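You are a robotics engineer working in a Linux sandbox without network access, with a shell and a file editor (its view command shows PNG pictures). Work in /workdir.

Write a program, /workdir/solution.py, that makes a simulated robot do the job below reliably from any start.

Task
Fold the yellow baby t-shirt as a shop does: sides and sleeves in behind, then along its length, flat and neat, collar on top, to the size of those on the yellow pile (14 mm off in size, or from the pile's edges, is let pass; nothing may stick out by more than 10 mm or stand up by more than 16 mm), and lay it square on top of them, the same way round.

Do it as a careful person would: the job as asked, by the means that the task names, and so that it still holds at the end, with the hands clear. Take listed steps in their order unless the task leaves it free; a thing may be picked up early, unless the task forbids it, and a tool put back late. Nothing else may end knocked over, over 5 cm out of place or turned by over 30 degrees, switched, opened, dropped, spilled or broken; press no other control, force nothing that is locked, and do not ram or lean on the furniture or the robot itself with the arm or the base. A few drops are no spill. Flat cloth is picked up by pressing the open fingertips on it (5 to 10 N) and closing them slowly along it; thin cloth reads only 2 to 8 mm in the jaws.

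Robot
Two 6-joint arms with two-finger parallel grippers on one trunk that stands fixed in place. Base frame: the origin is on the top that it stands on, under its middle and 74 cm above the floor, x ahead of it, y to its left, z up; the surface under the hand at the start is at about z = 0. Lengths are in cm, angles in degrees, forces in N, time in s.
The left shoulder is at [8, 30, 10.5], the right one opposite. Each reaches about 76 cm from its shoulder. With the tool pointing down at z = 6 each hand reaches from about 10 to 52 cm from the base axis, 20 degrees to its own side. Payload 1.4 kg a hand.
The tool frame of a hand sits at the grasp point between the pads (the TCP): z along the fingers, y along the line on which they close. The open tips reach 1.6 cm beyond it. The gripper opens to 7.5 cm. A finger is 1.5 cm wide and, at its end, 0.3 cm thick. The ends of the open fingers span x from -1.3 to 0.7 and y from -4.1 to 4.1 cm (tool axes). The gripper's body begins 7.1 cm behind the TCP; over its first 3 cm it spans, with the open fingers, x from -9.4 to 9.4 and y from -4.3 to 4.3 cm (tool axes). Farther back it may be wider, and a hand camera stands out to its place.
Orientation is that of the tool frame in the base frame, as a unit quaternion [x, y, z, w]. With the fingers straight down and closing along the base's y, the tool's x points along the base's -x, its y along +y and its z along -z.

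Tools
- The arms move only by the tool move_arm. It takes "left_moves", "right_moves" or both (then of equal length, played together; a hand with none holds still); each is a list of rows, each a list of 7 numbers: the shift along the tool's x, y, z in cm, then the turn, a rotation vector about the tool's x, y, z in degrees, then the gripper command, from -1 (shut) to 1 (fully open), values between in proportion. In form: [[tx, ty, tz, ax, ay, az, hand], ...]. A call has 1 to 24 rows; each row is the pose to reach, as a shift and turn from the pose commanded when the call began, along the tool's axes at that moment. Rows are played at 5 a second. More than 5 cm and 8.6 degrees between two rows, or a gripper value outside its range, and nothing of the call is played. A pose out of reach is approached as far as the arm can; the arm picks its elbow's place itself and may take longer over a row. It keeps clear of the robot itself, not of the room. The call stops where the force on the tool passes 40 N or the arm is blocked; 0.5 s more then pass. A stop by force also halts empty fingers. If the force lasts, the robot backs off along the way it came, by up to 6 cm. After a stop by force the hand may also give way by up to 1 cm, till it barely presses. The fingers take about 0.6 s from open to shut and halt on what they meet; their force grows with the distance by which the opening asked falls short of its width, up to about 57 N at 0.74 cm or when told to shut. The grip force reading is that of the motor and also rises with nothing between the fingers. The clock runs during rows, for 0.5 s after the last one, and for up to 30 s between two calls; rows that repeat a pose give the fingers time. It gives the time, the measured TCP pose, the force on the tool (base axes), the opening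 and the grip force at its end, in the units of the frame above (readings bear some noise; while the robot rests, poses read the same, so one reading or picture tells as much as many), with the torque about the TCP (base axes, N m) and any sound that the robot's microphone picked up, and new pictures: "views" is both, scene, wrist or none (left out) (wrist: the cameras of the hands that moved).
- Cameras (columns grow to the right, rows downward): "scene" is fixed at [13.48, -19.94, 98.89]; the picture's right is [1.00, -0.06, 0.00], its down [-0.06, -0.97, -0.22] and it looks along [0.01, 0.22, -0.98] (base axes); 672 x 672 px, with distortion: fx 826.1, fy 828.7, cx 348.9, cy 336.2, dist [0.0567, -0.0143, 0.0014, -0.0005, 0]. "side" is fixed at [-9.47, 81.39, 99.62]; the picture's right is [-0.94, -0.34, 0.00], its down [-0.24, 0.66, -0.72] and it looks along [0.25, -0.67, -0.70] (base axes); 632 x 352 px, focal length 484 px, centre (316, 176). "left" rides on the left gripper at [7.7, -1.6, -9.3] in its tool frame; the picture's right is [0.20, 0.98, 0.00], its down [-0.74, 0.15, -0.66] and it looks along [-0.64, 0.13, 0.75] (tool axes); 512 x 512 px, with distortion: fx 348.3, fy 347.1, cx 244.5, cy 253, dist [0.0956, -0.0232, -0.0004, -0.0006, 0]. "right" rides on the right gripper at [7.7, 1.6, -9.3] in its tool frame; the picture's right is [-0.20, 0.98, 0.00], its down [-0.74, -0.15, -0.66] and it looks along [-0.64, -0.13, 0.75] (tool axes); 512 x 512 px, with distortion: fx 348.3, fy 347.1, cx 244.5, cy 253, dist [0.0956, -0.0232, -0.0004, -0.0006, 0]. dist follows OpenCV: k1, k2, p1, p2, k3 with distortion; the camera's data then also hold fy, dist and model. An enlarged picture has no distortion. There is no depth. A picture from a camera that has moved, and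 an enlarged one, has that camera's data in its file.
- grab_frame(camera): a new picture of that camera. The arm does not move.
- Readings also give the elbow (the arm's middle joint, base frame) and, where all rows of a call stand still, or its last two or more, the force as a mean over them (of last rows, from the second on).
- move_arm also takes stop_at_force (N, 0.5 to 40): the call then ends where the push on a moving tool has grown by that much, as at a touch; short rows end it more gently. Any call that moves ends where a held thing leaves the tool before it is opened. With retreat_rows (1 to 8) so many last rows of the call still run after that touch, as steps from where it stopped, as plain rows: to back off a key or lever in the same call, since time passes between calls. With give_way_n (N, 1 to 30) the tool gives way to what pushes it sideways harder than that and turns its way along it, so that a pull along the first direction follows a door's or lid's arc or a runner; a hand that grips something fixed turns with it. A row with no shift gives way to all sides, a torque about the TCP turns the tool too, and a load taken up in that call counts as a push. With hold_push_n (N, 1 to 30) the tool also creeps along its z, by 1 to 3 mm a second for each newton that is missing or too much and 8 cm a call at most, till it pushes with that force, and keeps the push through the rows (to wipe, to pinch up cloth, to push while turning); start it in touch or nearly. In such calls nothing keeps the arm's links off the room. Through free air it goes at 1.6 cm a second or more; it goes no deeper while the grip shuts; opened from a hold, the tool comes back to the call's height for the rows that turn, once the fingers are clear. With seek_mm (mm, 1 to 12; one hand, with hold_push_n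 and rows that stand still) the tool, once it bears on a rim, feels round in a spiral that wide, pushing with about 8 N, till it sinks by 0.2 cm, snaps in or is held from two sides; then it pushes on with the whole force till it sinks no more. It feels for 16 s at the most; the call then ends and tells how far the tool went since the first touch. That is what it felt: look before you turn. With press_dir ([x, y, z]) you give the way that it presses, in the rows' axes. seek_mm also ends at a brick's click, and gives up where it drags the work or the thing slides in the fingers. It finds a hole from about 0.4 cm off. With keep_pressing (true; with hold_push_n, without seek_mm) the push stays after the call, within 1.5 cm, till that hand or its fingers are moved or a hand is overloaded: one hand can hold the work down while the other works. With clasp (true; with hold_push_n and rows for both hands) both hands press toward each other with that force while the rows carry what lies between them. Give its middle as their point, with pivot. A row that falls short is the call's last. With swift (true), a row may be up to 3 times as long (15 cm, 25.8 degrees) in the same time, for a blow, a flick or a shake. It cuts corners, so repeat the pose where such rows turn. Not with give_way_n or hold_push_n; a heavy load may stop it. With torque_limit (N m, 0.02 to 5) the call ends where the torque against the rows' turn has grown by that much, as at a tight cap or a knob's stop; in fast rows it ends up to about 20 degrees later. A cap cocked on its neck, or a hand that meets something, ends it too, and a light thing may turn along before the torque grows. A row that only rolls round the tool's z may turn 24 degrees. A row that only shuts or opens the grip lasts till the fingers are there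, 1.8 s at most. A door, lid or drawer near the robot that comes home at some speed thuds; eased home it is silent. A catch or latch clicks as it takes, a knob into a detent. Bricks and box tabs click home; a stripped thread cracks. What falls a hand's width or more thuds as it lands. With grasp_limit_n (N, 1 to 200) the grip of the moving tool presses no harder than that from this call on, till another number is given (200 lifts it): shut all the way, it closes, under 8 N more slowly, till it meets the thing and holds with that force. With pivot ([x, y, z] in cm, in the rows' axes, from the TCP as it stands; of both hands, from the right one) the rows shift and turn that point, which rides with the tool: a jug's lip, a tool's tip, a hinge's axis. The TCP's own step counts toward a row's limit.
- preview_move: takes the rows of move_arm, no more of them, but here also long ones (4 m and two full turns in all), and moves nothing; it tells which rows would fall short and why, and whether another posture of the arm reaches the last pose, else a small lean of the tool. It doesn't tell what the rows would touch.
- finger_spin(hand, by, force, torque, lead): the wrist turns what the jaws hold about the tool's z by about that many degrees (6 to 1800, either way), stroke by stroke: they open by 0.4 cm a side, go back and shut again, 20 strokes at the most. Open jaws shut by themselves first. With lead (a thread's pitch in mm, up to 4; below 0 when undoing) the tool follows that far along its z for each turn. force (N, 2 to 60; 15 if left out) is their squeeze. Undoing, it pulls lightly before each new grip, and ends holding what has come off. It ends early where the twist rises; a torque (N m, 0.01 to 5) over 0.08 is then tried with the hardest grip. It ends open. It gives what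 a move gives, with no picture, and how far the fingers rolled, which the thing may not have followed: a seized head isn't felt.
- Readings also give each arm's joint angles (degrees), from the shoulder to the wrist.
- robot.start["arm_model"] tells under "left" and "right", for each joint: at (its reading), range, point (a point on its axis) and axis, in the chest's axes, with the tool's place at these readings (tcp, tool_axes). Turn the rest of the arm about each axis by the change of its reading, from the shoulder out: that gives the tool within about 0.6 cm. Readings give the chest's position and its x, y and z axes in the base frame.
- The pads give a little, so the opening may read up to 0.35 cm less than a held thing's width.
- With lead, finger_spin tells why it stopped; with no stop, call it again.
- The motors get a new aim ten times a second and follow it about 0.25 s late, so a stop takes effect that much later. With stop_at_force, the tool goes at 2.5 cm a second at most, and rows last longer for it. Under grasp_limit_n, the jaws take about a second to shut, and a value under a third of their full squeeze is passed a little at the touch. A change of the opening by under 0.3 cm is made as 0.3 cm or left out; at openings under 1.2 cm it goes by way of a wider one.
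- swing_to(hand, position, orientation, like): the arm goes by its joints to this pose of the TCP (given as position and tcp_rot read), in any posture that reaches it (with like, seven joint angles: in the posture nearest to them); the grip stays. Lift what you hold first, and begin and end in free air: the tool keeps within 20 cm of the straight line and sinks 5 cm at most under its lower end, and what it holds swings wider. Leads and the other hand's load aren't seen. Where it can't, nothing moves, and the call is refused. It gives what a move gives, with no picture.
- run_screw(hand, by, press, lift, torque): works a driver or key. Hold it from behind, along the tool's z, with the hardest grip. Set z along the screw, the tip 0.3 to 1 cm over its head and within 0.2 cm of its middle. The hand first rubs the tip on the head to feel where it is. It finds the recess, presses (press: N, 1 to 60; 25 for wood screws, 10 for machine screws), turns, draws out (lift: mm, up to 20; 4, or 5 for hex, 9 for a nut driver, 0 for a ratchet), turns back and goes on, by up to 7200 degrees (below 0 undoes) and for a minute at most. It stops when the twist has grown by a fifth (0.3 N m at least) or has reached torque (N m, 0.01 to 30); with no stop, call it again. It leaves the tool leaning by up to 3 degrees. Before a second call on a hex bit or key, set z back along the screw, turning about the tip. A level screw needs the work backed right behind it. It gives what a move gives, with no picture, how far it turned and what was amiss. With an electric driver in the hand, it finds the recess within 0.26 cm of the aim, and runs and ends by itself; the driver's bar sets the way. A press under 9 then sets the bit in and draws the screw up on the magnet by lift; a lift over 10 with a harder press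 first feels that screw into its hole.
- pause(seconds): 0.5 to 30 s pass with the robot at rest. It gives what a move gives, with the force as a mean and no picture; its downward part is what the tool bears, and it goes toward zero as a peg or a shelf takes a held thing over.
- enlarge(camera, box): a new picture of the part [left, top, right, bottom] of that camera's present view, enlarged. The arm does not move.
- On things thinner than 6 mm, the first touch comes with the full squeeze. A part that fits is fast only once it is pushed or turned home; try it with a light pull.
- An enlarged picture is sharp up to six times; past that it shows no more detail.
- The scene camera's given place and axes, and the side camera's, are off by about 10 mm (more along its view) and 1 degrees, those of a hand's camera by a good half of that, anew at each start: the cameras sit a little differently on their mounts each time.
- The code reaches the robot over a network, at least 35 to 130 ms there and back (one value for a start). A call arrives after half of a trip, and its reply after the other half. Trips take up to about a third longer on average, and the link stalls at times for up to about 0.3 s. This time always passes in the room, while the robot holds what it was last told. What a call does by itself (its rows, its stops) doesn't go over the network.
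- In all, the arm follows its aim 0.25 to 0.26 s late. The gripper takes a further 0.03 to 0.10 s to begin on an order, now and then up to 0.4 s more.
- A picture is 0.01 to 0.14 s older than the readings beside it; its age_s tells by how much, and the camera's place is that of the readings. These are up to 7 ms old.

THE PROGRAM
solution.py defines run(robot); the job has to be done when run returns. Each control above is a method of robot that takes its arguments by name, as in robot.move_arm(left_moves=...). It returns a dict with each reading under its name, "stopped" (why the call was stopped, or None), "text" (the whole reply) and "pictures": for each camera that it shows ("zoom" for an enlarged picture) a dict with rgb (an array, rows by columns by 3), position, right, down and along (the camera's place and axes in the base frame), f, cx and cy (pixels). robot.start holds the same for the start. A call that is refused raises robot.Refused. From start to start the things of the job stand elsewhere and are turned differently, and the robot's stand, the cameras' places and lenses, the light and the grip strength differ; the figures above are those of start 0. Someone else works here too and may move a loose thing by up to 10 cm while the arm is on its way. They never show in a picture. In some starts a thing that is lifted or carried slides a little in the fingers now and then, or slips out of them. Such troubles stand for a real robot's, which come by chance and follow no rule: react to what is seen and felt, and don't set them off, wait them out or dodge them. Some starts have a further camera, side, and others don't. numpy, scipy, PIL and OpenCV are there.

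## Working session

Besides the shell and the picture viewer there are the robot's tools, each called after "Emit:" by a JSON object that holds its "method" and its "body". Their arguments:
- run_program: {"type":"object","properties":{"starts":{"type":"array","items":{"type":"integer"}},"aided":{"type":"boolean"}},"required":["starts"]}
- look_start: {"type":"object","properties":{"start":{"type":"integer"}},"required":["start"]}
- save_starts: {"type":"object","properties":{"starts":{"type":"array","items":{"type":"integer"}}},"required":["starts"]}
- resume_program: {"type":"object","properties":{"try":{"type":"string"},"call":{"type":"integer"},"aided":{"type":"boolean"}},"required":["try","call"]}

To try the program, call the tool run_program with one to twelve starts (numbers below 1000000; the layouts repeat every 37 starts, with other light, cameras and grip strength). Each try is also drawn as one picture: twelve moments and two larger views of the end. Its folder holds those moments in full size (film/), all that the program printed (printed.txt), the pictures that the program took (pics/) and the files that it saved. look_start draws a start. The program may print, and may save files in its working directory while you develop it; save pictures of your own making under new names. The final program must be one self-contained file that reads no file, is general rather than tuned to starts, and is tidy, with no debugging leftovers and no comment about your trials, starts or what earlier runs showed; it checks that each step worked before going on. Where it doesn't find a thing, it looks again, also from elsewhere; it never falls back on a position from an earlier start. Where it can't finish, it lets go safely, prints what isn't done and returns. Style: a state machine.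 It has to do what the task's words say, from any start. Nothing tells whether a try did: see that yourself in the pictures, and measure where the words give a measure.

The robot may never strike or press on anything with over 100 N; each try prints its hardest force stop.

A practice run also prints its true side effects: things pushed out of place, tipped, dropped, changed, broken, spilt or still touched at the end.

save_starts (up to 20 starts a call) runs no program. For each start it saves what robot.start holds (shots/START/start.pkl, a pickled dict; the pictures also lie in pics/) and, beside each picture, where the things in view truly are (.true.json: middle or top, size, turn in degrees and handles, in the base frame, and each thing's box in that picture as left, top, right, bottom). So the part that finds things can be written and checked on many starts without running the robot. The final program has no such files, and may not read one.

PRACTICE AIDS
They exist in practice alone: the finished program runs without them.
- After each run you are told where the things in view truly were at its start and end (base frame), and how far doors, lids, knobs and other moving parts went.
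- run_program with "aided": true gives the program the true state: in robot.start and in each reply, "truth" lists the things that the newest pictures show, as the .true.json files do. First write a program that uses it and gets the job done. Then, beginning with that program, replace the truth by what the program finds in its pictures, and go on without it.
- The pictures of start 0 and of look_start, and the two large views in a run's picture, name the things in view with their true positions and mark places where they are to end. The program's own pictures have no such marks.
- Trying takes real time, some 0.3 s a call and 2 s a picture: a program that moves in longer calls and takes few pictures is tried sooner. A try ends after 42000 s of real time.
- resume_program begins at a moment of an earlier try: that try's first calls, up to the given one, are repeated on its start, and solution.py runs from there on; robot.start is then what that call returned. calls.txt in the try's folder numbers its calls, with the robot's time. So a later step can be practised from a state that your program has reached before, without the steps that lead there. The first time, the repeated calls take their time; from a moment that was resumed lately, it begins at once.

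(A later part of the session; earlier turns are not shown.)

```bash
cd /workdir && cat src/motion.py
```

```text
import copy
import re

import cv2
import numpy as np
from scipy import ndimage, optimize
from scipy.spatial.transform import Rotation

HANDS = ("left", "right")
SIDE = {"left": 1, "right": -1}
OTHER = {"left": "right", "right": "left"}
PILE_HALF, PILE_HEIGHT = np.array([8.15, 8.9]), 6


class Trouble(Exception):
    """A step did not go as it should."""


# ---------------------------------------------------------------- geometry

def heading(degrees):
    angle = np.radians(degrees)
    return np.stack([np.cos(angle), np.sin(angle)], -1)


def bearing(vector):
    vector = np.asarray(vector)
    return np.degrees(np.arctan2(vector[..., 1], vector[..., 0]))


def wrap(degrees, period=360):
    return (degrees + period / 2) % period - period / 2


def unit(vector):
    return np.asarray(vector) / max(np.linalg.norm(vector), 1e-9)


def at(point, height):
    return np.array([point[0], point[1], height], float)


def distance(a, b):
    return float(np.linalg.norm(np.subtract(a, b)))


class Frame:
    """Coordinates on the table: across to the left, and along toward the collar."""

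    def __init__(self, origin, angle):
        self.origin, self.angle = np.array(origin, float), float(angle)
        self.up, self.left = heading(angle), heading(angle + 90)

    def point(self, across, along):
        return self.origin + np.multiply.outer(across, self.left) + np.multiply.outer(along, self.up)

    def local(self, points):
        return (np.asarray(points) - self.origin) @ np.array([self.left, self.up]).T

    def shifted(self, across, along, turn=0):
        return Frame(self.point(across, along), self.angle + turn)

    def side(self, hand):
        """The sign of across on this hand's side."""
        return SIDE[hand] * np.sign(self.left[1])


# ---------------------------------------------------------------- arms

DOWN = Rotation.from_quat([0, 1, 0, 0])
TIP = np.array([0, 0, 1.6])
# Balls (x, y, z, radius) round the left hand, from its fingertips, in tool axes.
HAND_BALLS = np.array([[-.5, 3, -4.6, 2.5], [-.5, -3, -4.6, 2.5], [-7, 3.5, -9, 2.5], [-7, -3.5, -9, 2.5],
                       [-2.5, 0, -10, 4], [8.7, -1.8, -12.4, 1.6], [-4.6, 0, -17, 4.2]])
RADII = np.r_[HAND_BALLS[:, 3], 4, 5.2, 3.8, 3.8, 7, 4.5, 4.5, 5]
# Capsules (end, end, radius) round the left half of the robot's fixed parts.
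BODY = (((.8, 0, 0), (-.3, 0, 5.7), 5.4), ((-.3, 0, 5.7), (-9, 0, 39), 3.2),
        ((6, 30, 0), (6, 30, 11.8), 6.5), ((5.5, 23.6, 3.5), (5.5, 36.4, 3.5), 5.4))
FARTHEST_X = 55.5


def tool_rotation(turns):
    """Tool orientations from rows of (yaw, lean of the fingers along x, along y)."""
    yaw, along_x, along_y = np.radians(np.atleast_2d(turns)).T
    zero = 0 * yaw
    return (Rotation.from_rotvec(np.c_[along_y, -along_x, zero])
            * Rotation.from_rotvec(np.c_[zero, zero, yaw]) * DOWN)


def tool_turns(rotation):
    """The inverse of tool_rotation."""
    fingers = rotation.apply([0, 0, 1])
    lean = np.degrees(np.arccos(np.clip(-fingers[2], -1, 1))) * unit(fingers[:2])
    upright = (tool_rotation([0, *lean])[0] * DOWN.inv()).inv() * rotation
    return np.r_[bearing(-upright.apply([1, 0, 0])), lean]


def body_gap(balls):
    centres = balls[:, :9].copy()
    centres[..., 1] = np.abs(centres[..., 1])
    gap = np.inf
    for start, end, radius in BODY:
        axis = np.subtract(end, start)
        share = np.clip((centres - start) @ axis / (axis @ axis), 0, 1)
        apart = np.linalg.norm(centres - start - share[..., None] * axis, axis=-1)
        gap = np.minimum(gap, (apart - radius - RADII[:9]).min(-1))
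    return gap


def arm_gap(balls, others):
    squares = (balls ** 2).sum(-1)[..., None] + (others ** 2).sum(-1) - 2 * balls @ others.T
    return (np.sqrt(np.maximum(squares, 0)) - RADII[:, None] - RADII).min((-1, -2))


class Arm:
    """Closed-form kinematics of one arm."""

    def __init__(self, model, chest):
        joints = [0, 1, 3, 4, 5, 6]
        point, axis = np.array(model["point"]) + chest, np.array(model["axis"])
        axes = np.array(model["tool_axes"]).T
        tip = np.array(model["tcp"]) + chest + axes @ TIP
        wrist = point[6] + axis[6] * ((point[5] - point[6]) @ axis[6])
        self.range = np.array(model["range"])[joints]
        self.base = point[0][:2]
        self.wrist = axes.T @ (wrist - tip) * [1, 0, 1]
        chain = np.array([[distance(p[:2], self.base), p[2]] for p in (point[1], point[3], point[4], wrist)])
        self.shoulder, self.links = chain[0], np.linalg.norm(np.diff(chain, axis=0), axis=1)
        self.sign = np.round([axis[0][2], 1, 1, 1, axis[5][0], axis[6][2]])
        self.zero = np.zeros(6)
        self.zero = np.array(model["at"])[joints] - self.solve(tip, axes[None])[0][0]

    def radial(self, point):
        return bearing(np.asarray(point)[..., :2] - self.base)

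    def solve(self, tip, axes):
        """Joint angles, their least margin to a limit, and the balls round the arm."""
        upper, fore, last = self.links
        wrist = tip + axes @ self.wrist
        reach = np.linalg.norm(wrist[:, :2] - self.base, axis=1)
        out = (wrist[:, :2] - self.base) / reach[:, None]
        fingers = axes[:, :, 2]
        sideways = fingers[:, 1] * out[:, 0] - fingers[:, 0] * out[:, 1]
        pitch = np.arctan2(fingers[:, 2], (fingers[:, :2] * out).sum(1))
        pitch -= 2 * np.pi * (pitch > np.pi / 2)
        knuckle = np.c_[reach - last * np.cos(pitch), wrist[:, 2] - last * np.sin(pitch)]
        span = knuckle - self.shoulder
        cosine = ((span ** 2).sum(1) - upper ** 2 - fore ** 2) / (2 * upper * fore)
        bend = np.arccos(np.clip(cosine, -1, 1))
        rise = np.arctan2(span[:, 1], span[:, 0]) + np.arctan2(fore * np.sin(bend), upper + fore * np.cos(bend))
        normal = np.c_[-np.sin(pitch)[:, None] * out, np.cos(pitch)]
        roll = np.arctan2(-(axes[:, :, 1] * normal).sum(1), -(axes[:, :, 0] * normal).sum(1))
        angles = np.degrees(np.c_[np.arctan2(out[:, 1], out[:, 0]), -rise, bend, rise - bend - pitch,
                                  np.arcsin(np.clip(sideways, -1, 1)), roll]) * self.sign + self.zero
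        margin = np.minimum(angles - self.range[:, 0], self.range[:, 1] - angles).min(1)
        margin = np.minimum.reduce([margin, 300 * (.995 - np.abs(cosine)), 4 * (reach - 5)])
        elbow = self.shoulder + upper * np.c_[np.cos(rise), np.sin(rise)]
        shoulder, elbow, knuckle = (np.c_[self.base + p[:, :1] * out, p[:, 1]]
                                    for p in (0 * elbow + self.shoulder, elbow, knuckle))
        hand = tip + (axes @ (HAND_BALLS[:, :3] * [1, np.sign(self.base[1]), 1]).T).transpose(0, 2, 1)
        links = [wrist + 6 * normal, knuckle, .7 * knuckle + .3 * elbow, .4 * knuckle + .6 * elbow, elbow,
                 .7 * elbow + .3 * shoulder, .45 * elbow + .55 * shoulder, .2 * elbow + .8 * shoulder]
        return angles, margin, np.concatenate([hand, np.stack(links, 1)], 1)


# ---------------------------------------------------------------- planning and moving

# Weights on straying from the wished yaw, lean along the jaws' line, and lean across it.
FREE, LOOSE, HOLD, TOUCH = (0, .1, .1), (.1, .1, .1), (1, .4, .4), (4, 40, 4)
YAW_STEPS, LEAN_STEPS = np.arange(-180, 180, 15.), np.arange(-40, 41, 8.)
STRAYS = np.stack(np.meshgrid(YAW_STEPS, LEAN_STEPS, LEAN_STEPS, indexing="ij"), -1)


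class Stop:
    """A place on a hand's path: fingertips, the line the jaws close on, and the fingers' lean."""

    def __init__(self, tip, jaws=None, firm=FREE, lean=(0, 0), speed=22):
        self.tip, self.lean = np.array(tip, float), np.array(lean, float)
        self.jaws, self.firm, self.speed = jaws, firm, speed

    def shifted(self, by):
        return Stop(self.tip + by, self.jaws, self.firm, self.lean, self.speed)


class Plan:
    """Nodes (tip, yaw, lean) for each hand; marks are the nodes of the stops."""

    def __init__(self, nodes, speeds, marks, cost, clash):
        self.nodes, self.speeds, self.marks, self.cost, self.clash = nodes, speeds, marks, cost, clash
        self.done = 0

    @property
    def feasible(self):
        return self.clash < .8


class Motion:
    """Plans hand orientations that keep the arms clear, and plays the paths."""

    def __init__(self, robot):
        self.robot, self.reading = robot, robot.start
        chest = np.array(robot.start["chest position"])
        self.arm = {h: Arm(robot.start["arm_model"][h], chest) for h in HANDS}
        self.aim = {h: self.measured(h) for h in HANDS}
        self.grip = {h: self.opening(h) for h in HANDS}
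        self.pile, self.pile_top = None, PILE_HEIGHT

    def tip(self, hand):
        rotation = Rotation.from_quat(self.reading[hand + "_tcp_rot"])
        return np.array(self.reading[hand + "_position"]) + rotation.apply(TIP)

    def opening(self, hand):
        return self.reading[hand + "_opening"]

    def measured(self, hand):
        return np.r_[self.tip(hand), tool_turns(Rotation.from_quat(self.reading[hand + "_tcp_rot"]))]

    def balls(self, hand, node):
        return self.arm[hand].solve(node[:3], tool_rotation(node[3:]).as_matrix())[2][0]

    def plan(self, paths):
        """paths gives equally many stops for each hand that moves."""
        steps, marks = [], []
        for i in range(len(next(iter(paths.values())))):
            count = 1
            for hand, path in paths.items():
                way = distance(path[i].tip, path[i - 1].tip if i else self.aim[hand][:3])
                free = FREE in (path[i].firm, path[max(i - 1, 0)].firm)
                turn = 0 if free else abs(wrap(path[i].jaws - path[max(i - 1, 0)].jaws))
                count = max(count, int(np.ceil(max(way / 5, turn / 40))), 4 * (free and (i == 0 or way > 8)))
            steps.append(count)
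            marks.append(sum(steps))
        wishes = {h: self.wishes(h, path, marks) for h, path in paths.items()}
        options = {h: [self.options(h, *node) for node in zip(*wishes[h])] for h in paths}
        balls = {h: [self.balls(h, self.aim[h])] * marks[-1] if h not in paths else None for h in HANDS}
        best = None
        for first in paths:
            nodes, costs, trial = {}, {}, dict(balls)
            for hand in (first, OTHER[first], first) if len(paths) == 2 else (first,):
                nodes[hand], trial[hand], costs[hand] = self.search(
                    hand, wishes[hand][0], options[hand], trial[OTHER[hand]])
            cost, clash = sum(c[0] for c in costs.values()), max(c[1] for c in costs.values())
            if best is None or cost < best.cost:
                speeds = np.repeat([stop.speed for stop in paths[first]], steps)
                best = Plan(nodes, speeds, marks, cost, clash)
            if clash <= 0:
                break
        return best

    def wishes(self, hand, path, marks):
        """The wished node, and its weights, at each step of the path; free moves bow round the arm's foot."""
        arm, start, steps = self.arm[hand], self.aim[hand], np.arange(1, marks[-1] + 1)
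        stops = np.array([np.r_[start[:3], start[4:]]] + [
            np.r_[s.tip, s.lean + np.clip(2 * (s.tip[2] - 13), 0, 50) * heading(arm.radial(s.tip))] for s in path])
        nodes = np.array([np.interp(steps, [0] + marks, column) for column in stops.T]).T
        places, yaws, before = [0], [start[3]], None
        for stop, mark in zip(path, marks):
            if stop.jaws is not None or mark == marks[-1]:
                yaw = arm.radial(stop.tip) if stop.jaws is None else stop.jaws + 90
                held = before is not None and FREE not in (before.firm, stop.firm)
                places.append(mark)
                yaws.append(yaws[-1] + (wrap(stop.jaws - before.jaws) if held else wrap(yaw - yaws[-1], 180)))
                before = stop
        firm = np.array([FREE] + [stop.firm for stop in path])
        ahead = np.searchsorted(marks, steps) + 1
        weights = np.where(np.isin(steps, marks)[:, None], firm[ahead], np.minimum(firm[ahead], firm[ahead - 1]))
        reach = np.interp(steps, [0] + marks, np.linalg.norm(stops[:, :2] - arm.base, axis=1))
        turn = np.interp(steps, [0] + marks, arm.radial(stops))
        free = weights[:, 0] == 0
        nodes[free, :2] = (arm.base + reach[:, None] * heading(turn))[free]
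        return np.insert(nodes, 3, np.interp(steps, places, yaws), axis=1), weights

    def options(self, hand, node, weights):
        """Cost, clearance and balls of every orientation near the wished one."""
        strays = STRAYS.reshape(-1, 3)
        usable = np.flatnonzero(np.abs(wrap(strays[:, 0], 180)) <= (45 if weights[0] else 90))
        _, margin, balls = self.arm[hand].solve(node[:3], tool_rotation(node[3:] + strays[usable]).as_matrix())
        keep = margin >= min(-3, np.sort(margin)[-30])
        usable, strays, margin, balls = usable[keep], strays[usable[keep]], margin[keep], balls[keep]
        under = balls[:, 2:12, 2] - RADII[2:12]
        if self.pile is not None:
            beyond = np.abs(self.pile.local(balls[:, 2:12, :2])) - PILE_HALF
            beside = np.linalg.norm(np.maximum(beyond, 0), axis=-1) - RADII[2:12] - 2
            under = np.minimum(under, np.maximum(beside, under - self.pile_top - 1.5))
        gap = np.minimum.reduce([body_gap(balls), under.min(1) + .5, (margin - 2) / 2,
                                 FARTHEST_X - (balls[..., 0] + RADII).max(1) + 1.5])
        along = (strays[:, 1:] * heading(node[3] + strays[:, 0] + 90)).sum(1)
        across = (strays[:, 1:] ** 2).sum(1) - along ** 2
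        cost = (weights[0] * (wrap(strays[:, 0], 180) / 20) ** 2 + (weights[1] * along ** 2 + weights[2] * across) / 400
                + .1 * (wrap(node[3] + strays[:, 0] - self.arm[hand].radial(node)) / 90) ** 2)
        return usable, cost, gap, balls

    def search(self, hand, wishes, options, others):
        """The cheapest smooth chain of orientations, by dynamic programming."""
        yaw_change = np.abs(wrap(YAW_STEPS[:, None] - YAW_STEPS))
        lean_cost = ((LEAN_STEPS[:, None] - LEAN_STEPS) / 16) ** 2
        changes = ((yaw_change / 45) ** 2 + 1e4 * (yaw_change > 60), lean_cost, lean_cost)
        total = np.full(STRAYS.shape[:3], 1e6)
        total[tuple(np.array(total.shape) // 2)] = 0
        tables, gaps = [], []
        for k, (usable, cost, gap, balls) in enumerate(options):
            if others is not None:
                gap = np.minimum(gap, arm_gap(balls, others[k]) - .5)
            for axis, change in enumerate(changes):
                total = np.moveaxis((np.moveaxis(total, axis, -1)[..., None] + change).min(-2), -1, axis)
            own = np.full(total.size, 1e5)
            own[usable] = cost + 4 * np.maximum(0, 1.5 - gap) ** 2
            total = total + own.reshape(total.shape)
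            tables.append(total)
            gaps.append(gap)
        nodes, balls, clash, onward = [], [], -np.inf, 0
        for k in reversed(range(len(options))):
            best = np.argmin(tables[k] + onward)
            i, j, m = np.unravel_index(best, total.shape)
            onward = changes[0][i][:, None, None] + changes[1][j][:, None] + changes[2][m]
            option = min(np.searchsorted(options[k][0], best), len(gaps[k]) - 1)
            nodes.insert(0, wishes[k] + np.r_[0, 0, 0, STRAYS[i, j, m]])
            balls.insert(0, options[k][3][option])
            clash = max(clash, -gaps[k][option] if options[k][0][option] == best else 99)
        nodes = np.array([self.aim[hand]] + nodes)
        nodes[:, 3] = np.degrees(np.unwrap(np.radians(nodes[:, 3])))
        return nodes, balls, (total.min(), clash)

    def play(self, plan, upto=-1, **options):
        """Go on along a plan up to one of its stops."""
        if not plan.feasible:
            raise Trouble("no clear path for the arms")
        first, last = plan.done, plan.marks[upto]
        nodes = {h: np.vstack([self.aim[h], n[first + 1:last + 1]]) for h, n in plan.nodes.items()}
        for n in nodes.values():
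            n[0, 3] = n[1, 3] + wrap(n[0, 3] - n[1, 3])
        rows = np.full(last - first, 1e-3)
        for n in nodes.values():
            change = np.diff(n, axis=0)
            rows = np.maximum.reduce([rows, np.linalg.norm(change[:, :3], axis=1) * 5 / plan.speeds[first:last],
                                      np.linalg.norm(change[:, 3:], axis=1) / (22 if options.get("swift") else 7.5)])
        clock = np.r_[0, np.cumsum(rows)]
        ends = clock[[0] + [m - first for m in plan.marks if first < m <= last]]
        times = np.concatenate([np.linspace(a, b, int(np.ceil(b - a)) + 1)[1:] for a, b in zip(ends, ends[1:])])
        plan.done = last
        self.send({h: np.array([np.interp(times, clock, c) for c in n.T]).T for h, n in nodes.items()}, **options)

    def go(self, paths, **options):
        self.play(self.plan(paths), **options)

    def shift(self, shifts, rows=1, **options):
        """A short straight move with the orientation kept."""
        self.send({h: self.aim[h] + np.linspace(0, np.r_[by, 0, 0, 0], rows + 1)[1:] for h, by in shifts.items()},
                  **options)

    def send(self, nodes, opening=None, over=1, views="none", **options):
        """Play nodes as rows; the jaws go to the opening over the first rows."""
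        detours = 0
        while count := len(next(iter(nodes.values()))):
            moves, grips = {}, {}
            for hand, n in nodes.items():
                n, back = n[:24], tool_rotation(self.aim[hand][3:])[0].inv()
                rotation = tool_rotation(n[:, 3:])
                shift = back.apply(n[:, :3] - rotation.apply(TIP) - self.aim[hand][:3]) + TIP
                grips[hand] = np.interp(np.arange(len(n)) + 1, [0, over],
                                        [self.grip[hand], self.grip[hand] if opening is None else opening])
                moves[hand + "_moves"] = np.c_[shift, (back * rotation).as_rotvec(degrees=True),
                                               np.clip(grips[hand] / 3.75 - 1, -1, 1)].tolist()
            try:
                self.reading = self.robot.move_arm(**moves, **options, views=views if count <= 24 else "none")
            except self.robot.Refused as refusal:
                raise Trouble(f"move refused: {refusal}")
            short = re.search(r"out of reach[^\n]*?row (\d+)", self.reading["text"])
            for hand, n in nodes.items():
                self.aim[hand] = self.measured(hand) if short or self.reading["stopped"] else n[:24][-1].copy()
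                self.grip[hand] = grips[hand][-1]
            if self.reading["stopped"]:
                raise Trouble(self.reading["stopped"])
            if not short:
                nodes = {h: n[24:] for h, n in nodes.items()}
                continue
            detours, row = detours + 1, int(short.group(1))
            if row >= count and all(distance(self.tip(h), n[-1, :3]) < 1.5 for h, n in nodes.items()):
                return
            if detours > 3:
                raise Trouble("a pose is out of reach")
            nodes = self.rejoined({h: n[min(row + 1, count - 1):] for h, n in nodes.items()})

    def rejoined(self, nodes):
        """Nodes with rows put before them that lead there from the present pose."""
        steps = {}
        for hand, n in nodes.items():
            self.aim[hand][3] = n[0, 3] + wrap(self.aim[hand][3] - n[0, 3])
            steps[hand] = n[0] - self.aim[hand]
        rows = 1 + int(max(max(np.linalg.norm(s[:3]) / 3, np.linalg.norm(s[3:]) / 7) for s in steps.values()))
        return {h: np.vstack([np.linspace(self.aim[h], n[0], rows + 1)[1:], n[1:]]) for h, n in nodes.items()}
```

```bash
cd /workdir && cat src/vision.py; cat dev/sum.py dev/last.py dev/grid.py dev/ed.py dev/h.py
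```

```text
from motion import *

# ---------------------------------------------------------------- pictures

UNSEEN, TABLE, CLOTH, OTHER_THING, GREY = range(5)
FINGER_POINT = np.array([.6, .15, 1.6])
CLOTH_HEIGHT = .4


def colour_labels(rgb):
    """Sort pixels by their hue, with the wood of the table as the colour reference."""
    smooth = cv2.GaussianBlur(rgb.astype(np.float32), (0, 0), 1)
    red, green, blue = np.log(smooth + 4).transpose(2, 0, 1)
    cold, warm = green - red, green - blue
    dim = smooth.max(2) < .42 * np.percentile(smooth.max(2), 75)
    off_wood = cold + .45 * warm + .075
    wood = ~dim & (cold < -.1) & (warm > .1) & (warm < .55) & (np.abs(off_wood) < .13)
    wood_warm = .3
    if wood.mean() > .05:
        off_wood, wood_warm = off_wood - np.median(off_wood[wood]), np.median(warm[wood])
    labels = np.full(cold.shape, OTHER_THING, np.uint8)
    labels[(warm > .05) & (off_wood > -.08) & ((off_wood < .065) | (cold < -.14))] = TABLE
    labels[(np.hypot(cold, warm) < .13) | dim] = GREY
    labels[(warm > .37 + wood_warm / 2) & (off_wood > .1) & (cold < -.06) & (smooth.max(2) > 30)] = CLOTH
    return labels


class View:
    """A picture with its camera."""

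    def __init__(self, picture):
        self.rgb, self.position = picture["rgb"], np.array(picture["position"], float)
        self.axes = np.array([picture["right"], picture["down"], picture["along"]], float)
        self.lens = np.array([[picture["f"], 0, picture["cx"]], [0, picture.get("fy", picture["f"]), picture["cy"]],
                              [0, 0, 1]], float)
        self.dist = np.array(picture.get("dist", np.zeros(5)), float)
        self.labels = colour_labels(self.rgb)

    def moved(self, change, pivot=None):
        """The view with its camera shifted (cm) and turned (degrees) about a point."""
        other, turn = copy.copy(self), Rotation.from_rotvec(change[3:], degrees=True)
        pivot = self.position if pivot is None else pivot
        other.position, other.axes = pivot + turn.apply(self.position - pivot) + change[:3], turn.apply(self.axes)
        return other

    def blank(self, frame, half, height):
        """Leave out what a box standing on the table covers in the picture."""
        steps = np.linspace(-1, 1, 9)
        across, along, up = (a.ravel() for a in np.meshgrid(steps * half[0], steps * half[1], (0, height)))
        points = np.c_[frame.point(across, along), up]
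        points = points[(points - self.position) @ self.axes[2] > 2]
        if len(points):
            hull = cv2.convexHull(np.clip(self.pixels(points), -2000, 2000).astype(np.int32))
            cv2.fillConvexPoly(self.labels, hull, GREY)
        return self

    def blank_balls(self, centres, radii):
        for centre, radius in zip(centres, radii):
            depth = (centre - self.position) @ self.axes[2]
            if depth > radius:
                cv2.circle(self.labels, np.clip(self.pixels(centre), -5000, 5000).astype(int).tolist(),
                           int(self.lens[0, 0] * radius / depth), GREY, -1)

    def sees(self, points):
        pixels = self.pixels(points)
        return np.all((pixels > 0) & (pixels < self.rgb.shape[1::-1]))

    def pixels(self, points):
        local = (points - self.position) @ self.axes.T
        flat = local[..., :2] / np.maximum(local[..., 2:], 1e-3)
        square = np.minimum((flat ** 2).sum(-1, keepdims=True), 2)
        flat = flat * (1 + self.dist[0] * square + self.dist[1] * square ** 2)
        return flat * np.diag(self.lens)[:2] + self.lens[:2, 2]

    def rays(self, pixels):
        flat = cv2.undistortPoints(np.array(pixels, float).reshape(-1, 1, 2), self.lens, self.dist)[:, 0]
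        return np.c_[flat, np.ones(len(flat))]

    def ground(self, rays, height):
        """Where rays meet a level plane."""
        rays = rays @ self.axes
        return self.position[:2] + rays[:, :2] * (height - self.position[2]) / np.minimum(rays[:, 2:], -.05)


def footprint():
    """Points and outward normals on the outlines of the robot's pole foot and arm plates."""
    marks = [(*at(5.2 * way - [.1, 0], .6), *way) for way in heading(np.arange(-110, 111, 10))]
    for sign in (1, -1):
        for end in (9.96, -9.96):
            marks += [(6 + x, sign * 30 + end, .2, 0, np.sign(end)) for x in np.linspace(-2.5, 2.5, 9)]
            marks += [(6 + 3.4 * x, sign * 30 + share * end, .2, x, 0)
                      for x in (1, -1) for share in np.linspace(.55, .9, 6)]
    marks = np.array(marks)
    return marks[:, :3], np.c_[marks[:, 3:], np.zeros(len(marks))]


class Calibration:
    """The scene camera's true place, told by where the robot's own feet show in its picture."""

    def __init__(self, picture):
        given = View(picture)
        grey = ndimage.binary_closing(given.labels == GREY, iterations=4, border_value=1)
        self.gap = np.where(grey, .5 - ndimage.distance_transform_edt(grey), ndimage.distance_transform_edt(~grey) - .5)
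        marks, normals = footprint()
        shifts = np.stack(np.meshgrid(*[np.arange(-6, 6.1, .3)] * 2, [0]), -1).reshape(-1, 1, 3)

        def on_edge(view, points):
            return (self.gaps(view, points + .8 * normals) > 0) & (self.gaps(view, points - .8 * normals) < 0)

        self.change = np.r_[shifts[np.argmax(on_edge(given, marks - shifts).sum(1)), 0], 0, 0, 0]
        for _ in range(3):
            shown = marks[on_edge(given.moved(self.change), marks)]
            self.change = optimize.least_squares(lambda change: np.r_[
                np.arcsinh(self.gaps(given.moved(change), shown)) / 2, change / [1.2, 1.2, 3, 1.2, 1.2, 1.2]],
                self.change).x

    def gaps(self, view, points):
        """Pixels from the edge of something grey, below zero on it."""
        pixels = np.moveaxis(view.pixels(points)[..., ::-1], -1, 0)
        return ndimage.map_coordinates(self.gap, pixels, order=1)

    def view(self, picture):
        return View(picture).moved(self.change)


def fingertip_pixel(view, expected):
    """The point of the dark finger that reaches up into a wrist picture near the expected pixel."""
    left, top = np.maximum(np.round(expected).astype(int) - [45, 45], 0)
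    patch = cv2.GaussianBlur(view.rgb[top:top + 130, left:left + 90].max(2), (0, 0), 1)
    dark = patch < (np.percentile(patch[:40], 30) + np.percentile(patch[90:], 15)) / 2
    parts = ndimage.label(dark)[0]
    rows, columns = np.nonzero(parts == np.argmax(np.bincount(parts[-1], minlength=2)[1:]) + 1)
    if len(rows) < 400 or rows.min() < 3:
        return None
    return np.array([left + columns[rows <= rows.min() + 2].mean(), top + rows.min()])


def mount_error(view, position, rotation, opening):
    """How far a wrist camera sits from its given place, in its own axes, told by the fingertips."""
    tips = position + rotation.apply((FINGER_POINT + [0, opening / 2, 0]) * [[1, 1, 1], [1, -1, 1]])
    seen = [fingertip_pixel(view, pixel) for pixel in view.pixels(tips)]
    if any(pixel is None for pixel in seen):
        return None
    fit = optimize.least_squares(lambda shift: np.r_[
        (view.pixels(tips - shift @ view.axes) - seen).ravel() / 2, shift / .6], np.zeros(3))
    return fit.x if fit.cost < 15 else None


# ---------------------------------------------------------------- the table from above

CELL = .2
GRID = np.stack(np.meshgrid(np.arange(-8, 64, CELL), np.arange(-68, 68, CELL), indexing="ij"), -1)


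def cells(points):
    return np.moveaxis((np.asarray(points)[..., :2] - GRID[0, 0]) / CELL, -1, 0)


def look_up(grid, points, order=0):
    return ndimage.map_coordinates(grid, cells(points), order=order, mode="nearest")


def disc(radius):
    return cv2.getStructuringElement(cv2.MORPH_ELLIPSE, (2 * round(radius / CELL) + 1,) * 2)


def grown(mask, radius):
    return cv2.dilate(mask.astype(np.uint8), disc(radius)) > 0


def shrunk(mask, radius):
    return ~grown(~mask, radius)


class Map:
    """Labels and colours on a level plane; each view fills in what is still hidden."""

    def __init__(self, views, height=CLOTH_HEIGHT):
        self.height, self.labels = height, np.full(GRID.shape[:2], UNSEEN, np.uint8)
        self.rgb, self.view = np.zeros((*GRID.shape[:2], 3), np.uint8), views[0]
        for view in views:
            self.add(view)

    def add(self, view):
        points = np.dstack([GRID, np.full(GRID.shape[:2], self.height)])
        pixels = view.pixels(points).astype(np.float32)
        labels = cv2.remap(view.labels, pixels, None, cv2.INTER_NEAREST)
        labels[np.linalg.norm(GRID - view.position[:2], axis=-1) > 2.2 * (view.position[2] - self.height)] = UNSEEN
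        hidden = grown(shrunk(np.isin(self.labels, (UNSEEN, GREY)), 2.5), 3)
        fill = (self.labels == UNSEEN) | (hidden & ~np.isin(labels, (UNSEEN, GREY)))
        self.labels[fill] = labels[fill]
        self.rgb[fill] = cv2.remap(view.rgb, pixels, None, cv2.INTER_LINEAR)[fill]

    def far_edge(self):
        """How far ahead the table is seen to end; endless where the picture ends first."""
        middle = self.labels[:, np.abs(GRID[0, :, 1]) < 20]
        seen, top = (middle != UNSEEN).mean(1), np.isin(middle, (TABLE, CLOTH)).mean(1)
        beyond = (GRID[:, 0, 0] > 35) & (seen > .2) & (top < .3 * seen)
        return GRID[np.argmax(beyond), 0, 0] if beyond.any() else np.inf

    def shapes(self):
        """The pieces of yellow cloth, largest first; a print on them counts as cloth."""
        cloth = grown(shrunk(self.labels == CLOTH, .2), .2)
        plain = grown(shrunk((self.labels == TABLE) & ~grown(cloth, .2), .4), .6)
        if not cloth.any():
            return []
        plain |= self.rgb.max(2) < .6 * np.median(self.rgb.max(2)[cloth])
        parts, count = ndimage.label(~plain & ~cloth)
        small = np.bincount(parts.ravel()) * CELL ** 2 < 70
        prints = small[parts] & shrunk(grown(cloth, 4), 4)
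        parts, count = ndimage.label(ndimage.binary_fill_holes(cloth | grown(shrunk(prints, .2), .4) & ~plain))
        areas = np.bincount(parts.ravel()) * CELL ** 2
        return [Shape(parts == i, self) for i in np.argsort(-areas[1:]) + 1 if areas[i] > 60]


class Shape:
    """One piece of cloth on a map."""

    def __init__(self, mask, table):
        self.mask, self.map = mask, table
        self.area, self.centre = mask.sum() * CELL ** 2, GRID[mask].mean(0)
        self.gap = cv2.GaussianBlur(CELL * np.where(mask, .5 - ndimage.distance_transform_edt(mask),
                                                    ndimage.distance_transform_edt(~mask) - .5), (0, 0), 1)
        contour = max(cv2.findContours(mask.astype(np.uint8), cv2.RETR_EXTERNAL, cv2.CHAIN_APPROX_NONE)[0], key=len)
        ring = ndimage.gaussian_filter1d(GRID[contour[:, 0, 1], contour[:, 0, 0]], 1.5, axis=0, mode="wrap")
        along = np.r_[0, np.cumsum(np.linalg.norm(np.diff(ring, axis=0), axis=1))]
        ring = np.array([np.interp(np.arange(0, along[-1], .25), along, column) for column in ring.T]).T
        tangent = bearing(np.roll(ring, -2, 0) - np.roll(ring, 2, 0))
        self.outward = heading(tangent - 90)
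        self.outline = ring + CELL / 2 * self.outward
        self.hidden = grown(shrunk(np.isin(table.labels, (UNSEEN, GREY)) & ~mask, .6), 1.2)
        self.seen = ~look_up(self.hidden, self.outline)

    def gaps(self, points):
        """Distance outside the outline; below zero inside."""
        return look_up(self.gap, points, 1)

    def farthest(self, direction):
        return self.outline[np.argmax(self.outline @ direction)]

    def edge(self, start, direction):
        """Where a line from inside leaves the cloth."""
        line = start + np.arange(0, 30, .05)[:, None] * direction
        inside = np.flatnonzero(self.gaps(line) < 0)
        return line[inside[-1] if len(inside) else 0]

    def reach(self, frame, sign, low, high):
        """How far out the cloth goes to one side of a frame, between two places along it."""
        across, along = frame.local(self.outline).T
        return (sign * across[(along > low) & (along < high)]).max(initial=0)

    def top(self):
        """The top of a stack, without the sides that the camera sees below it."""
        eye = self.map.view.position
        foot = GRID + (eye[:2] - GRID) * (self.map.height - 1) / (eye[2] - 1)
        mask = self.mask & look_up(self.mask | self.hidden, foot)
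        return Shape(mask, self.map) if mask.sum() > .3 * self.mask.sum() else self

    def print_frame(self):
        """Where the print shows, and which way is up by it: the duck sits above blue waves."""
        red, green, blue = np.log(self.map.rgb + 4.).transpose(2, 0, 1)
        spots = shrunk(self.mask, .4) & (green > np.median(green[self.mask]) - .5)
        pale = spots & (green - blue < .45 * np.median((green - blue)[self.mask]))
        white = shrunk(pale & (green > np.median(green[self.mask]) + .08), .2)
        waves = pale & (green < np.median(green[self.mask]) + .05) & (red - green < .04) & ~grown(white, .6)
        if white.sum() * CELL ** 2 < .5:
            return None
        centre = GRID[white].mean(0)
        below = GRID[waves].mean(0) if waves.sum() * CELL ** 2 > .3 else self.centre
        return Frame(centre, bearing(centre - below))

    def straight_run(self, start, step, longest=10):
        """How far the outline goes on straight from one of its points."""
        points = np.take(self.outline, start + step * np.arange(2, 4 * longest + 1), axis=0, mode="wrap")
        for count in range(4, len(points)):
            if np.abs((points[:count] - points[0]) @ heading(bearing(points[count] - points[0]) + 90)).max() > .5:
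                break
        return (count + 2) / 4

    def cuffs(self):
        """Corners with a stitch line along a short end and a long straight side: (score, corner, end, side)."""
        ring, shade = self.outline, np.log(self.map.rgb[..., :2].sum(2) + 10.)
        bend = wrap(bearing(np.roll(ring, -6, 0) - ring) - bearing(ring - np.roll(ring, 6, 0)))
        found = []
        for i in np.flatnonzero((bend == ndimage.maximum_filter1d(bend, 11, mode="wrap")) & (bend > 40) & self.seen):
            for step in (1, -1):
                end, side = (unit(ring[(i + far) % len(ring)] - ring[(i + near) % len(ring)])
                             for near, far in ((2 * step, 9 * step), (-2 * step, -14 * step)))
                inward = heading(bearing(end) + 90 * step)
                depths, runs = np.meshgrid(np.arange(.5, 2.6, .1), np.arange(.4, 2.2, .2))
                valley = 0
                for skew in (-.25, 0, .25):
                    spots = (ring[(i + 2 * step) % len(ring)] + runs[..., None] * end
                             + (depths + skew * (runs - 1.3))[..., None] * inward)
                    profile = look_up(shade, spots, 1)
                    dips = np.minimum(profile[:, :-8], profile[:, 8:]) - profile[:, 4:-4]
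                    valley = max(valley, np.percentile(dips, 25, axis=0).max())
                score = ((.2 + min(valley / .06, 1)) * (min(self.straight_run(i, -step), 8) / 8) ** 2
                         * (1 if self.straight_run(i, step) < 9 else .3) * (1 if abs(end @ side) < .6 else .3))
                found.append((score, ring[i], end, side))
        return found

    def both_cuffs(self, frame):
        """The likeliest cuff far out on each side of a frame, its left one first."""
        found, pair = self.cuffs(), []
        for sign in (1, -1):
            widest = (sign * frame.local(self.outline)[:, 0]).max()
            pair.append(max(found, key=lambda c: (c[0] + .1) * np.exp((sign * frame.local(c[1])[0] - widest) / 4)))
        return pair


# ---------------------------------------------------------------- fitting outlines

class Pattern:
    """A symmetric outline, from named edges of its left half that run from the hem to the collar."""

    def __init__(self, *edges):
        points, normals, names = [], [], []
        for name, start, end in edges:
            count = max(2, round(distance(start, end) / .8))
            points += list(np.linspace(start, end, 2 * count + 1)[1::2])
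            normals += [heading(bearing(np.subtract(end, start)) - 90)] * count
            names += [name] * count
        self.points, self.normals = (np.vstack([half, np.multiply(half, [-1, 1])]) for half in (points, normals))
        self.names = np.array(names * 2)

    def misses(self, shape, frame):
        """How far each point of the pattern lies outside the cloth."""
        return shape.gaps(frame.point(*self.points.T))

    def fit(self, shape, angles=np.arange(0, 360, 10), trusted=None, side=0):
        """The frame in which the pattern, or its trusted edges, best matches the cloth."""
        use = np.isin(self.names, trusted or self.names) & (side * self.points[:, 0] >= -5)
        points, normals = self.points[use], self.normals[use]
        shifts = np.stack(np.meshgrid(*[np.arange(-12, 12.1, 1.2)] * 2), -1).reshape(-1, 1, 2)
        trials = []
        for angle in angles:
            frame = Frame(shape.centre, angle)
            frame = Frame(frame.point(*-self.points.mean(0)), angle)
            outer, inner = (frame.point(*(points + depth * normals)[::2].T) + shifts for depth in (1, -1))
            miss = np.abs(look_up(shape.gap, outer) - 1) + np.abs(look_up(shape.gap, inner) + 1)
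            cost = np.where(look_up(shape.hidden, outer), 2, np.minimum(miss, 4)).mean(1)
            trials.append((cost.min(), *(frame.origin + shifts[np.argmin(cost), 0]), angle))

        def misses(pose):
            spots = Frame(pose[:2], pose[2]).point(*points.T)
            return np.r_[np.where(look_up(shape.hidden, spots), .6, shape.gaps(spots)), (pose - guess) / 30]

        fits = []
        for _, *guess in sorted(trials)[:3]:
            pose = np.array(guess)
            for scale in (1, .4):
                fit = optimize.least_squares(misses, pose, loss="cauchy", f_scale=scale, x_scale=[1, 1, 4])
                pose = fit.x
            fits.append((fit.cost, *pose))
        _, x, y, angle = min(fits)
        return Frame((x, y), angle)

    def share(self, shape, frame, names=None, side=0, within=1.3):
        """The share of the visible points of some edges that lie on the outline."""
        use = np.isin(self.names, names or self.names) & (side * self.points[:, 0] >= 0)
        use &= ~look_up(shape.hidden, frame.point(*self.points.T))
        return np.mean(np.abs(self.misses(shape, frame)[use]) < within) if use.any() else 0


def register(view, tip, shape, reach, search):
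    """Lay a wrist view over a shape: the corrected view, its shift at the fingertips, and how well it fits."""
    height = shape.map.height
    cloth = ndimage.binary_fill_holes(cv2.morphologyEx((view.labels == CLOTH).astype(np.uint8), cv2.MORPH_OPEN,
                                                       np.ones((5, 5), np.uint8)))
    bare = cv2.erode(((view.labels != GREY) & ~cloth).astype(np.uint8), np.ones((7, 7), np.uint8)) > 0
    edge = cloth & ~ndimage.binary_erosion(cloth, border_value=1) & ndimage.binary_dilation(bare, iterations=7)
    lattice = np.zeros_like(cloth)
    lattice[4::9, 4::9] = True

    def rays_of(mask, every=1):
        pixels = np.argwhere(mask)[::every, ::-1]
        rays = view.rays(pixels) if len(pixels) else np.zeros((0, 3))
        return rays[np.linalg.norm(view.ground(rays, height) - tip[:2], axis=1) < reach]

    edges, inside, outside = rays_of(edge, 3), rays_of(cloth & lattice), rays_of(bare & lattice)
    if len(edges) < 20:
        return view, np.zeros(2), 0
    shifts = np.stack(np.meshgrid(*[np.arange(-search, search + .1, .5)] * 2), -1).reshape(-1, 1, 2)
    cost = .01 * (shifts[:, 0] ** 2).sum(1) / search
    for rays, low, high, sign in ((edges, -1.5, 1.5, 1), (inside, 0, 1.5, 1), (outside, -1.5, 0, 1)):
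        if len(rays):
            spots = view.ground(rays, height) + shifts
            miss = np.abs(np.clip(look_up(shape.gap, spots), low, high))
            cost = cost + np.where(look_up(shape.hidden, spots), .4 * (low < 0 < high), miss).mean(1)
    change = np.r_[shifts[np.argmin(cost), 0], 0, 0, 0, 0]
    guess, spread = change.copy(), np.array([1, 1, .4, 3, 3, 3])
    edges = edges[~look_up(shape.hidden, view.moved(change, tip).ground(edges, height))]
    if len(edges) < 20:
        return view, np.zeros(2), 0
    weights = np.sqrt(40 / len(edges))

    def misses(change):
        return shape.gaps(view.moved(change, tip).ground(edges, height))

    for scale in (.8, .3):
        change = optimize.least_squares(lambda c: np.r_[
            weights * np.sign(misses(c)) * np.sqrt(np.log1p((misses(c) / scale) ** 2)), (c - guess) / spread],
            change, x_scale=spread).x
    return view.moved(change, tip), change[:2], np.mean(np.abs(misses(change)) < .4)
import sys,glob,re
for r in sorted(glob.glob(f'/workdir/runs/{sys.argv[1]}*'),key=lambda r:(int(r.split("start")[-1].split("_")[0]),r)):
    o=[]
    for l in open(r+'/log.txt'):
        w=l.split()
        if l.startswith('STATE'): o.append(f'>{w[1][:7]}@{w[3]}')
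        elif l.startswith('DETOUR'): m=re.search(r'(left|right) hand.*\(row \d+: ([^;]*)',l); o.append('D:'+(m.group(1)[0]+m.group(2)[-12:] if m else ''))
        elif l.startswith('PINCH') and w[2]!='1': o.append('P'+w[2])
        elif l.startswith('OFFSET') and '-o' in sys.argv: o.append(re.sub(r'\s+',',',l[12:].strip()))
        elif l.startswith('TROUBLE'): o.append('!'+l[8:50].strip())
        elif l.startswith('NOTE'): o.append(l[5:].strip())
        elif re.match(r'\w*Error',l): o.append(l[:100].strip())
    print(r.split('start')[-1],*[x for i,x in enumerate(o) if i==0 or x!=o[i-1]])
import sys,glob,os,cv2,numpy as np
# last.py RUN N : the last N looks of each start
T=[]; n=int(sys.argv[2]); s=int(os.environ.get('S',230))
for r in sorted(glob.glob(f'/workdir/runs/{sys.argv[1]}*'),key=lambda r:(int(r.split("start")[-1].split("_")[0]),r)):
    F=sorted(glob.glob(r+'/'+os.environ.get('G','p*')+'.jpg'))[-n:]
    for f in F: im=cv2.resize(cv2.imread(f),(s,s),interpolation=cv2.INTER_AREA); cv2.putText(im,r.split("start")[-1]+os.path.basename(f)[:-4],(3,16),0,.55,(0,0,255),2); T.append(im)
    T+=[np.zeros((s,s,3),np.uint8)]*(n-len(F))
c=min(len(T),int(os.environ.get('C',6))); T+=[0*T[0]]*(-len(T)%c)
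cv2.imwrite('/workdir/tmp/a.jpg',np.vstack([np.hstack(T[i:i+c]) for i in range(0,len(T),c)]),[1,92])
import sys,glob,os,cv2,numpy as np
# grid.py RUN start:first-last ... : chosen looks
T=[]; s=int(os.environ.get('S',250))
for a in sys.argv[2:]:
    k,r=a.split(':'); 
    for part in r.split(','):
        lo,hi=(part.split('-')+[part])[:2] if '-' in part else (part,part)
        for i in range(int(lo),int(hi)+1):
            f=f'/workdir/runs/{sys.argv[1]}_start{k}/p{i:02d}.jpg'
            im=cv2.resize(cv2.imread(f),(s,s),interpolation=cv2.INTER_AREA) if os.path.exists(f) else np.zeros((s,s,3),np.uint8)
            cv2.putText(im,f'{k}p{i}',(3,16),0,.55,(0,0,255),2); T.append(im)
c=min(len(T),int(os.environ.get('C',6))); T+=[0*T[0]]*(-len(T)%c)
cv2.imwrite('/workdir/tmp/a.jpg',np.vstack([np.hstack(T[i:i+c]) for i in range(0,len(T),c)]),[1,92])
def sub(f,old,new):
    s=open(f).read(); assert old in s,(f,old[:50]); open(f,'w').write(s.replace(old,new))
def between(f,a,b,new):
    s=open(f).read(); i=s.index(a); j=s.index(b,i) if b else len(s); open(f,'w').write(s[:i]+new+s[j:])
M,V,H,J=('/workdir/src/'+n+'.py' for n in('motion','vision','hands','job')); D='/workdir/dev/j.py'
"""dev harness round src/motion.py"""
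import sys,os,time,pickle; sys.path[:0]=['/workdir/src','/workdir/dev']
from motion import *
from lib import project,topview,rigid2
from tv import grid
A=np.array
REF=[[21.0, 5.8, 0.2], [18.4, 2.6, 0.2], [28.9, -4.2, 0.2], [13.4, -1.0, 1.2],[16.7, 9.4, 0.3]]
def startno(): return int(os.getcwd().split('start')[-1].split('_')[0]) if 'start' in os.getcwd() else 0
def variant():
    import fcntl
    with open('/workdir/tmp/queue','r+') as f:
        fcntl.flock(f,fcntl.LOCK_EX); L=f.read().split('\n'); f.seek(0); f.truncate(); f.write('\n'.join(L[1:]))
    print('variant',L[0]); return eval('dict('+L[0]+')')
class Proxy:
    def __init__(s,robot): s._r=robot; s.start=robot.start; s.Refused=robot.Refused; s.calls=0; s.truth=robot.start.get('truth')
    def __getattr__(s,n):
        def f(**k):
            r=getattr(s._r,n)(**k); s.calls+=1
            if r.get('truth'): s.truth=r['truth']
            return r
        return f
class Dev(Motion):
    def __init__(s,robot,state=None):
        s.f=open('log.txt','w',buffering=1); s.t0=time.time(); s.mem={}; s.start=startno(); s.tag=''
        if not state: return super().__init__(Proxy(robot))
        s.robot=Proxy(robot); d=pickle.load(open('/workdir/runs/'+state+'.pkl','rb')); s.robot.calls,s.robot.truth=d.pop('calls'),d.pop('truth'); s.__dict__.update(d); s.pile_top=6
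        if not isinstance(s.pile,Frame): s.pile=Frame(s.mem['pile'][:2],s.mem['pyaw']+90)
    def log(s,*a): print(*a,file=s.f)
    def save(s,name):
        s.log('SAVE',name,s.robot.calls); pickle.dump(dict({k:getattr(s,k) for k in('arm','aim','grip','reading','mem','pile')},calls=s.robot.calls,truth=s.robot.truth),open(name+'.pkl','wb'))
    def things(s): t=s.robot.truth; return t['things'] if isinstance(t,dict) else t
    def shirt(s): return next((x for x in s.things() if x['name'].startswith('yellow baby')),None)
    def plan(s,paths):
        t=time.process_time(); p=super().plan(paths); s.log(f'  plan cost={p.cost:.1f} clash={p.clash:.1f} cpu={time.process_time()-t:.1f}'); return p
    def send(s,nodes,**k):
        try: super().send(nodes,**k)
        except Trouble as e: s.log('TROUBLE',e,[l for l in s.reading['text'].split('\n') if 'reach' in l]); raise
        finally:
            s.log(f"{s.tag} #{s.robot.calls} t={s.reading['time_s']} w={time.time()-s.t0:.0f}",*[f"| {h[0]} {s.tip(h).round(1)} d={(s.tip(h)-s.aim[h][:3]).round(1)} {s.aim[h][3:].round()} o={s.opening(h)}" for h in nodes])
    def cam(s,c):
        if c not in s.mem: s.mem[c]={k:v for k,v in s.robot.grab_frame(camera=c)['pictures'][c].items() if k!='rgb'}
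        return s.mem[c]
    def zoom(s,name,c,half=24,z=0):
        cam=s.cam('scene'); u=project(cam,A([[c[0]+i*half,c[1]+j*half,z] for i in(-1,1) for j in(-1,1)])); m=project(cam,at(c,z))[0]; r=min(335,np.linalg.norm(u[0]-u[1])*.58)
        m=np.clip(m,r,672-r); p=s.robot.enlarge(camera='scene',box=[int(v) for v in(*(m-r),*(m+r))])['pictures']['zoom']
        x,y,res=(c[0]-half,c[0]+half),(c[1]-half,c[1]+half),300/half
        cv2.imwrite(name+'.jpg',grid(topview(p,z,x,y,res),x,y,res)[...,::-1])
        x=s.shirt() if s.robot.truth else None
        if x: s.log('   truth',name,*[f'{k}={x[k]}'.replace(' ','') for k in('centre','top_z','own_corners','neck','lies_open','corners') if k in x])
    def sideview(s,name,c,half=15):
        cam=s.cam('side'); m=project(cam,A(c,float))[0]; r=min(170,half*cam['f']/distance(c,cam['position'])); m=np.clip(m,r,[632-r,352-r])
        cv2.imwrite(name+'.jpg',cv2.resize(s.robot.enlarge(camera='side',box=[int(v) for v in(*(m-r),*(m+r))])['pictures']['zoom']['rgb'],(600,600))[...,::-1])
    def approach(s,tracks,z=-.8,lean=None):
        """tracks: hand -> [(point,jaws), stops...]"""
        paths={}
        for h,t in tracks.items():
            p,j=t[0]
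            l=lean[h] if lean else (0,0); paths[h]=[Stop(at(p,9),j,FREE,l),Stop(at(p,max(z,0)+3.3),j,TOUCH,l),Stop(at(p,z),j,TOUCH,l,speed=9)]+list(t[1:])
        return s.plan(paths)
    def pinch(s,plan,op=4,over=1):
        hands=list(plan.nodes); s.tag='down'; s.play(plan,2,opening=op); todo=hands
        for k in range(3):
            s.tag='close'; s.shift({h:[0,0,-.03*(over>1)*over] for h in todo},rows=over,opening=0,over=over)
            s.log('PINCH',k,over,*[(h,s.opening(h)) for h in todo])
            todo=[h for h in todo if s.opening(h)<.1]
            if not todo: return
            s.tag='retry'; s.shift({h:[0,0,2.5] for h in todo},rows=2); s.shift({h:[0,0,0] for h in todo},opening=op+1); s.shift({h:[0,0,-2.8] for h in todo},rows=3)
        raise Trouble('pinch')
    def release(s,op=3,hands=HANDS):
        s.tag='open'; s.shift({h:[0,0,0] for h in hands},opening=op)
    def park(s,hands=HANDS,up=7):
        s.tag='park'; s.go({h:[Stop(s.aim[h][:3]+[0,0,up],s.aim[h][3]+90,HOLD),Stop([27,SIDE[h]*42,14],None)] for h in hands})
```

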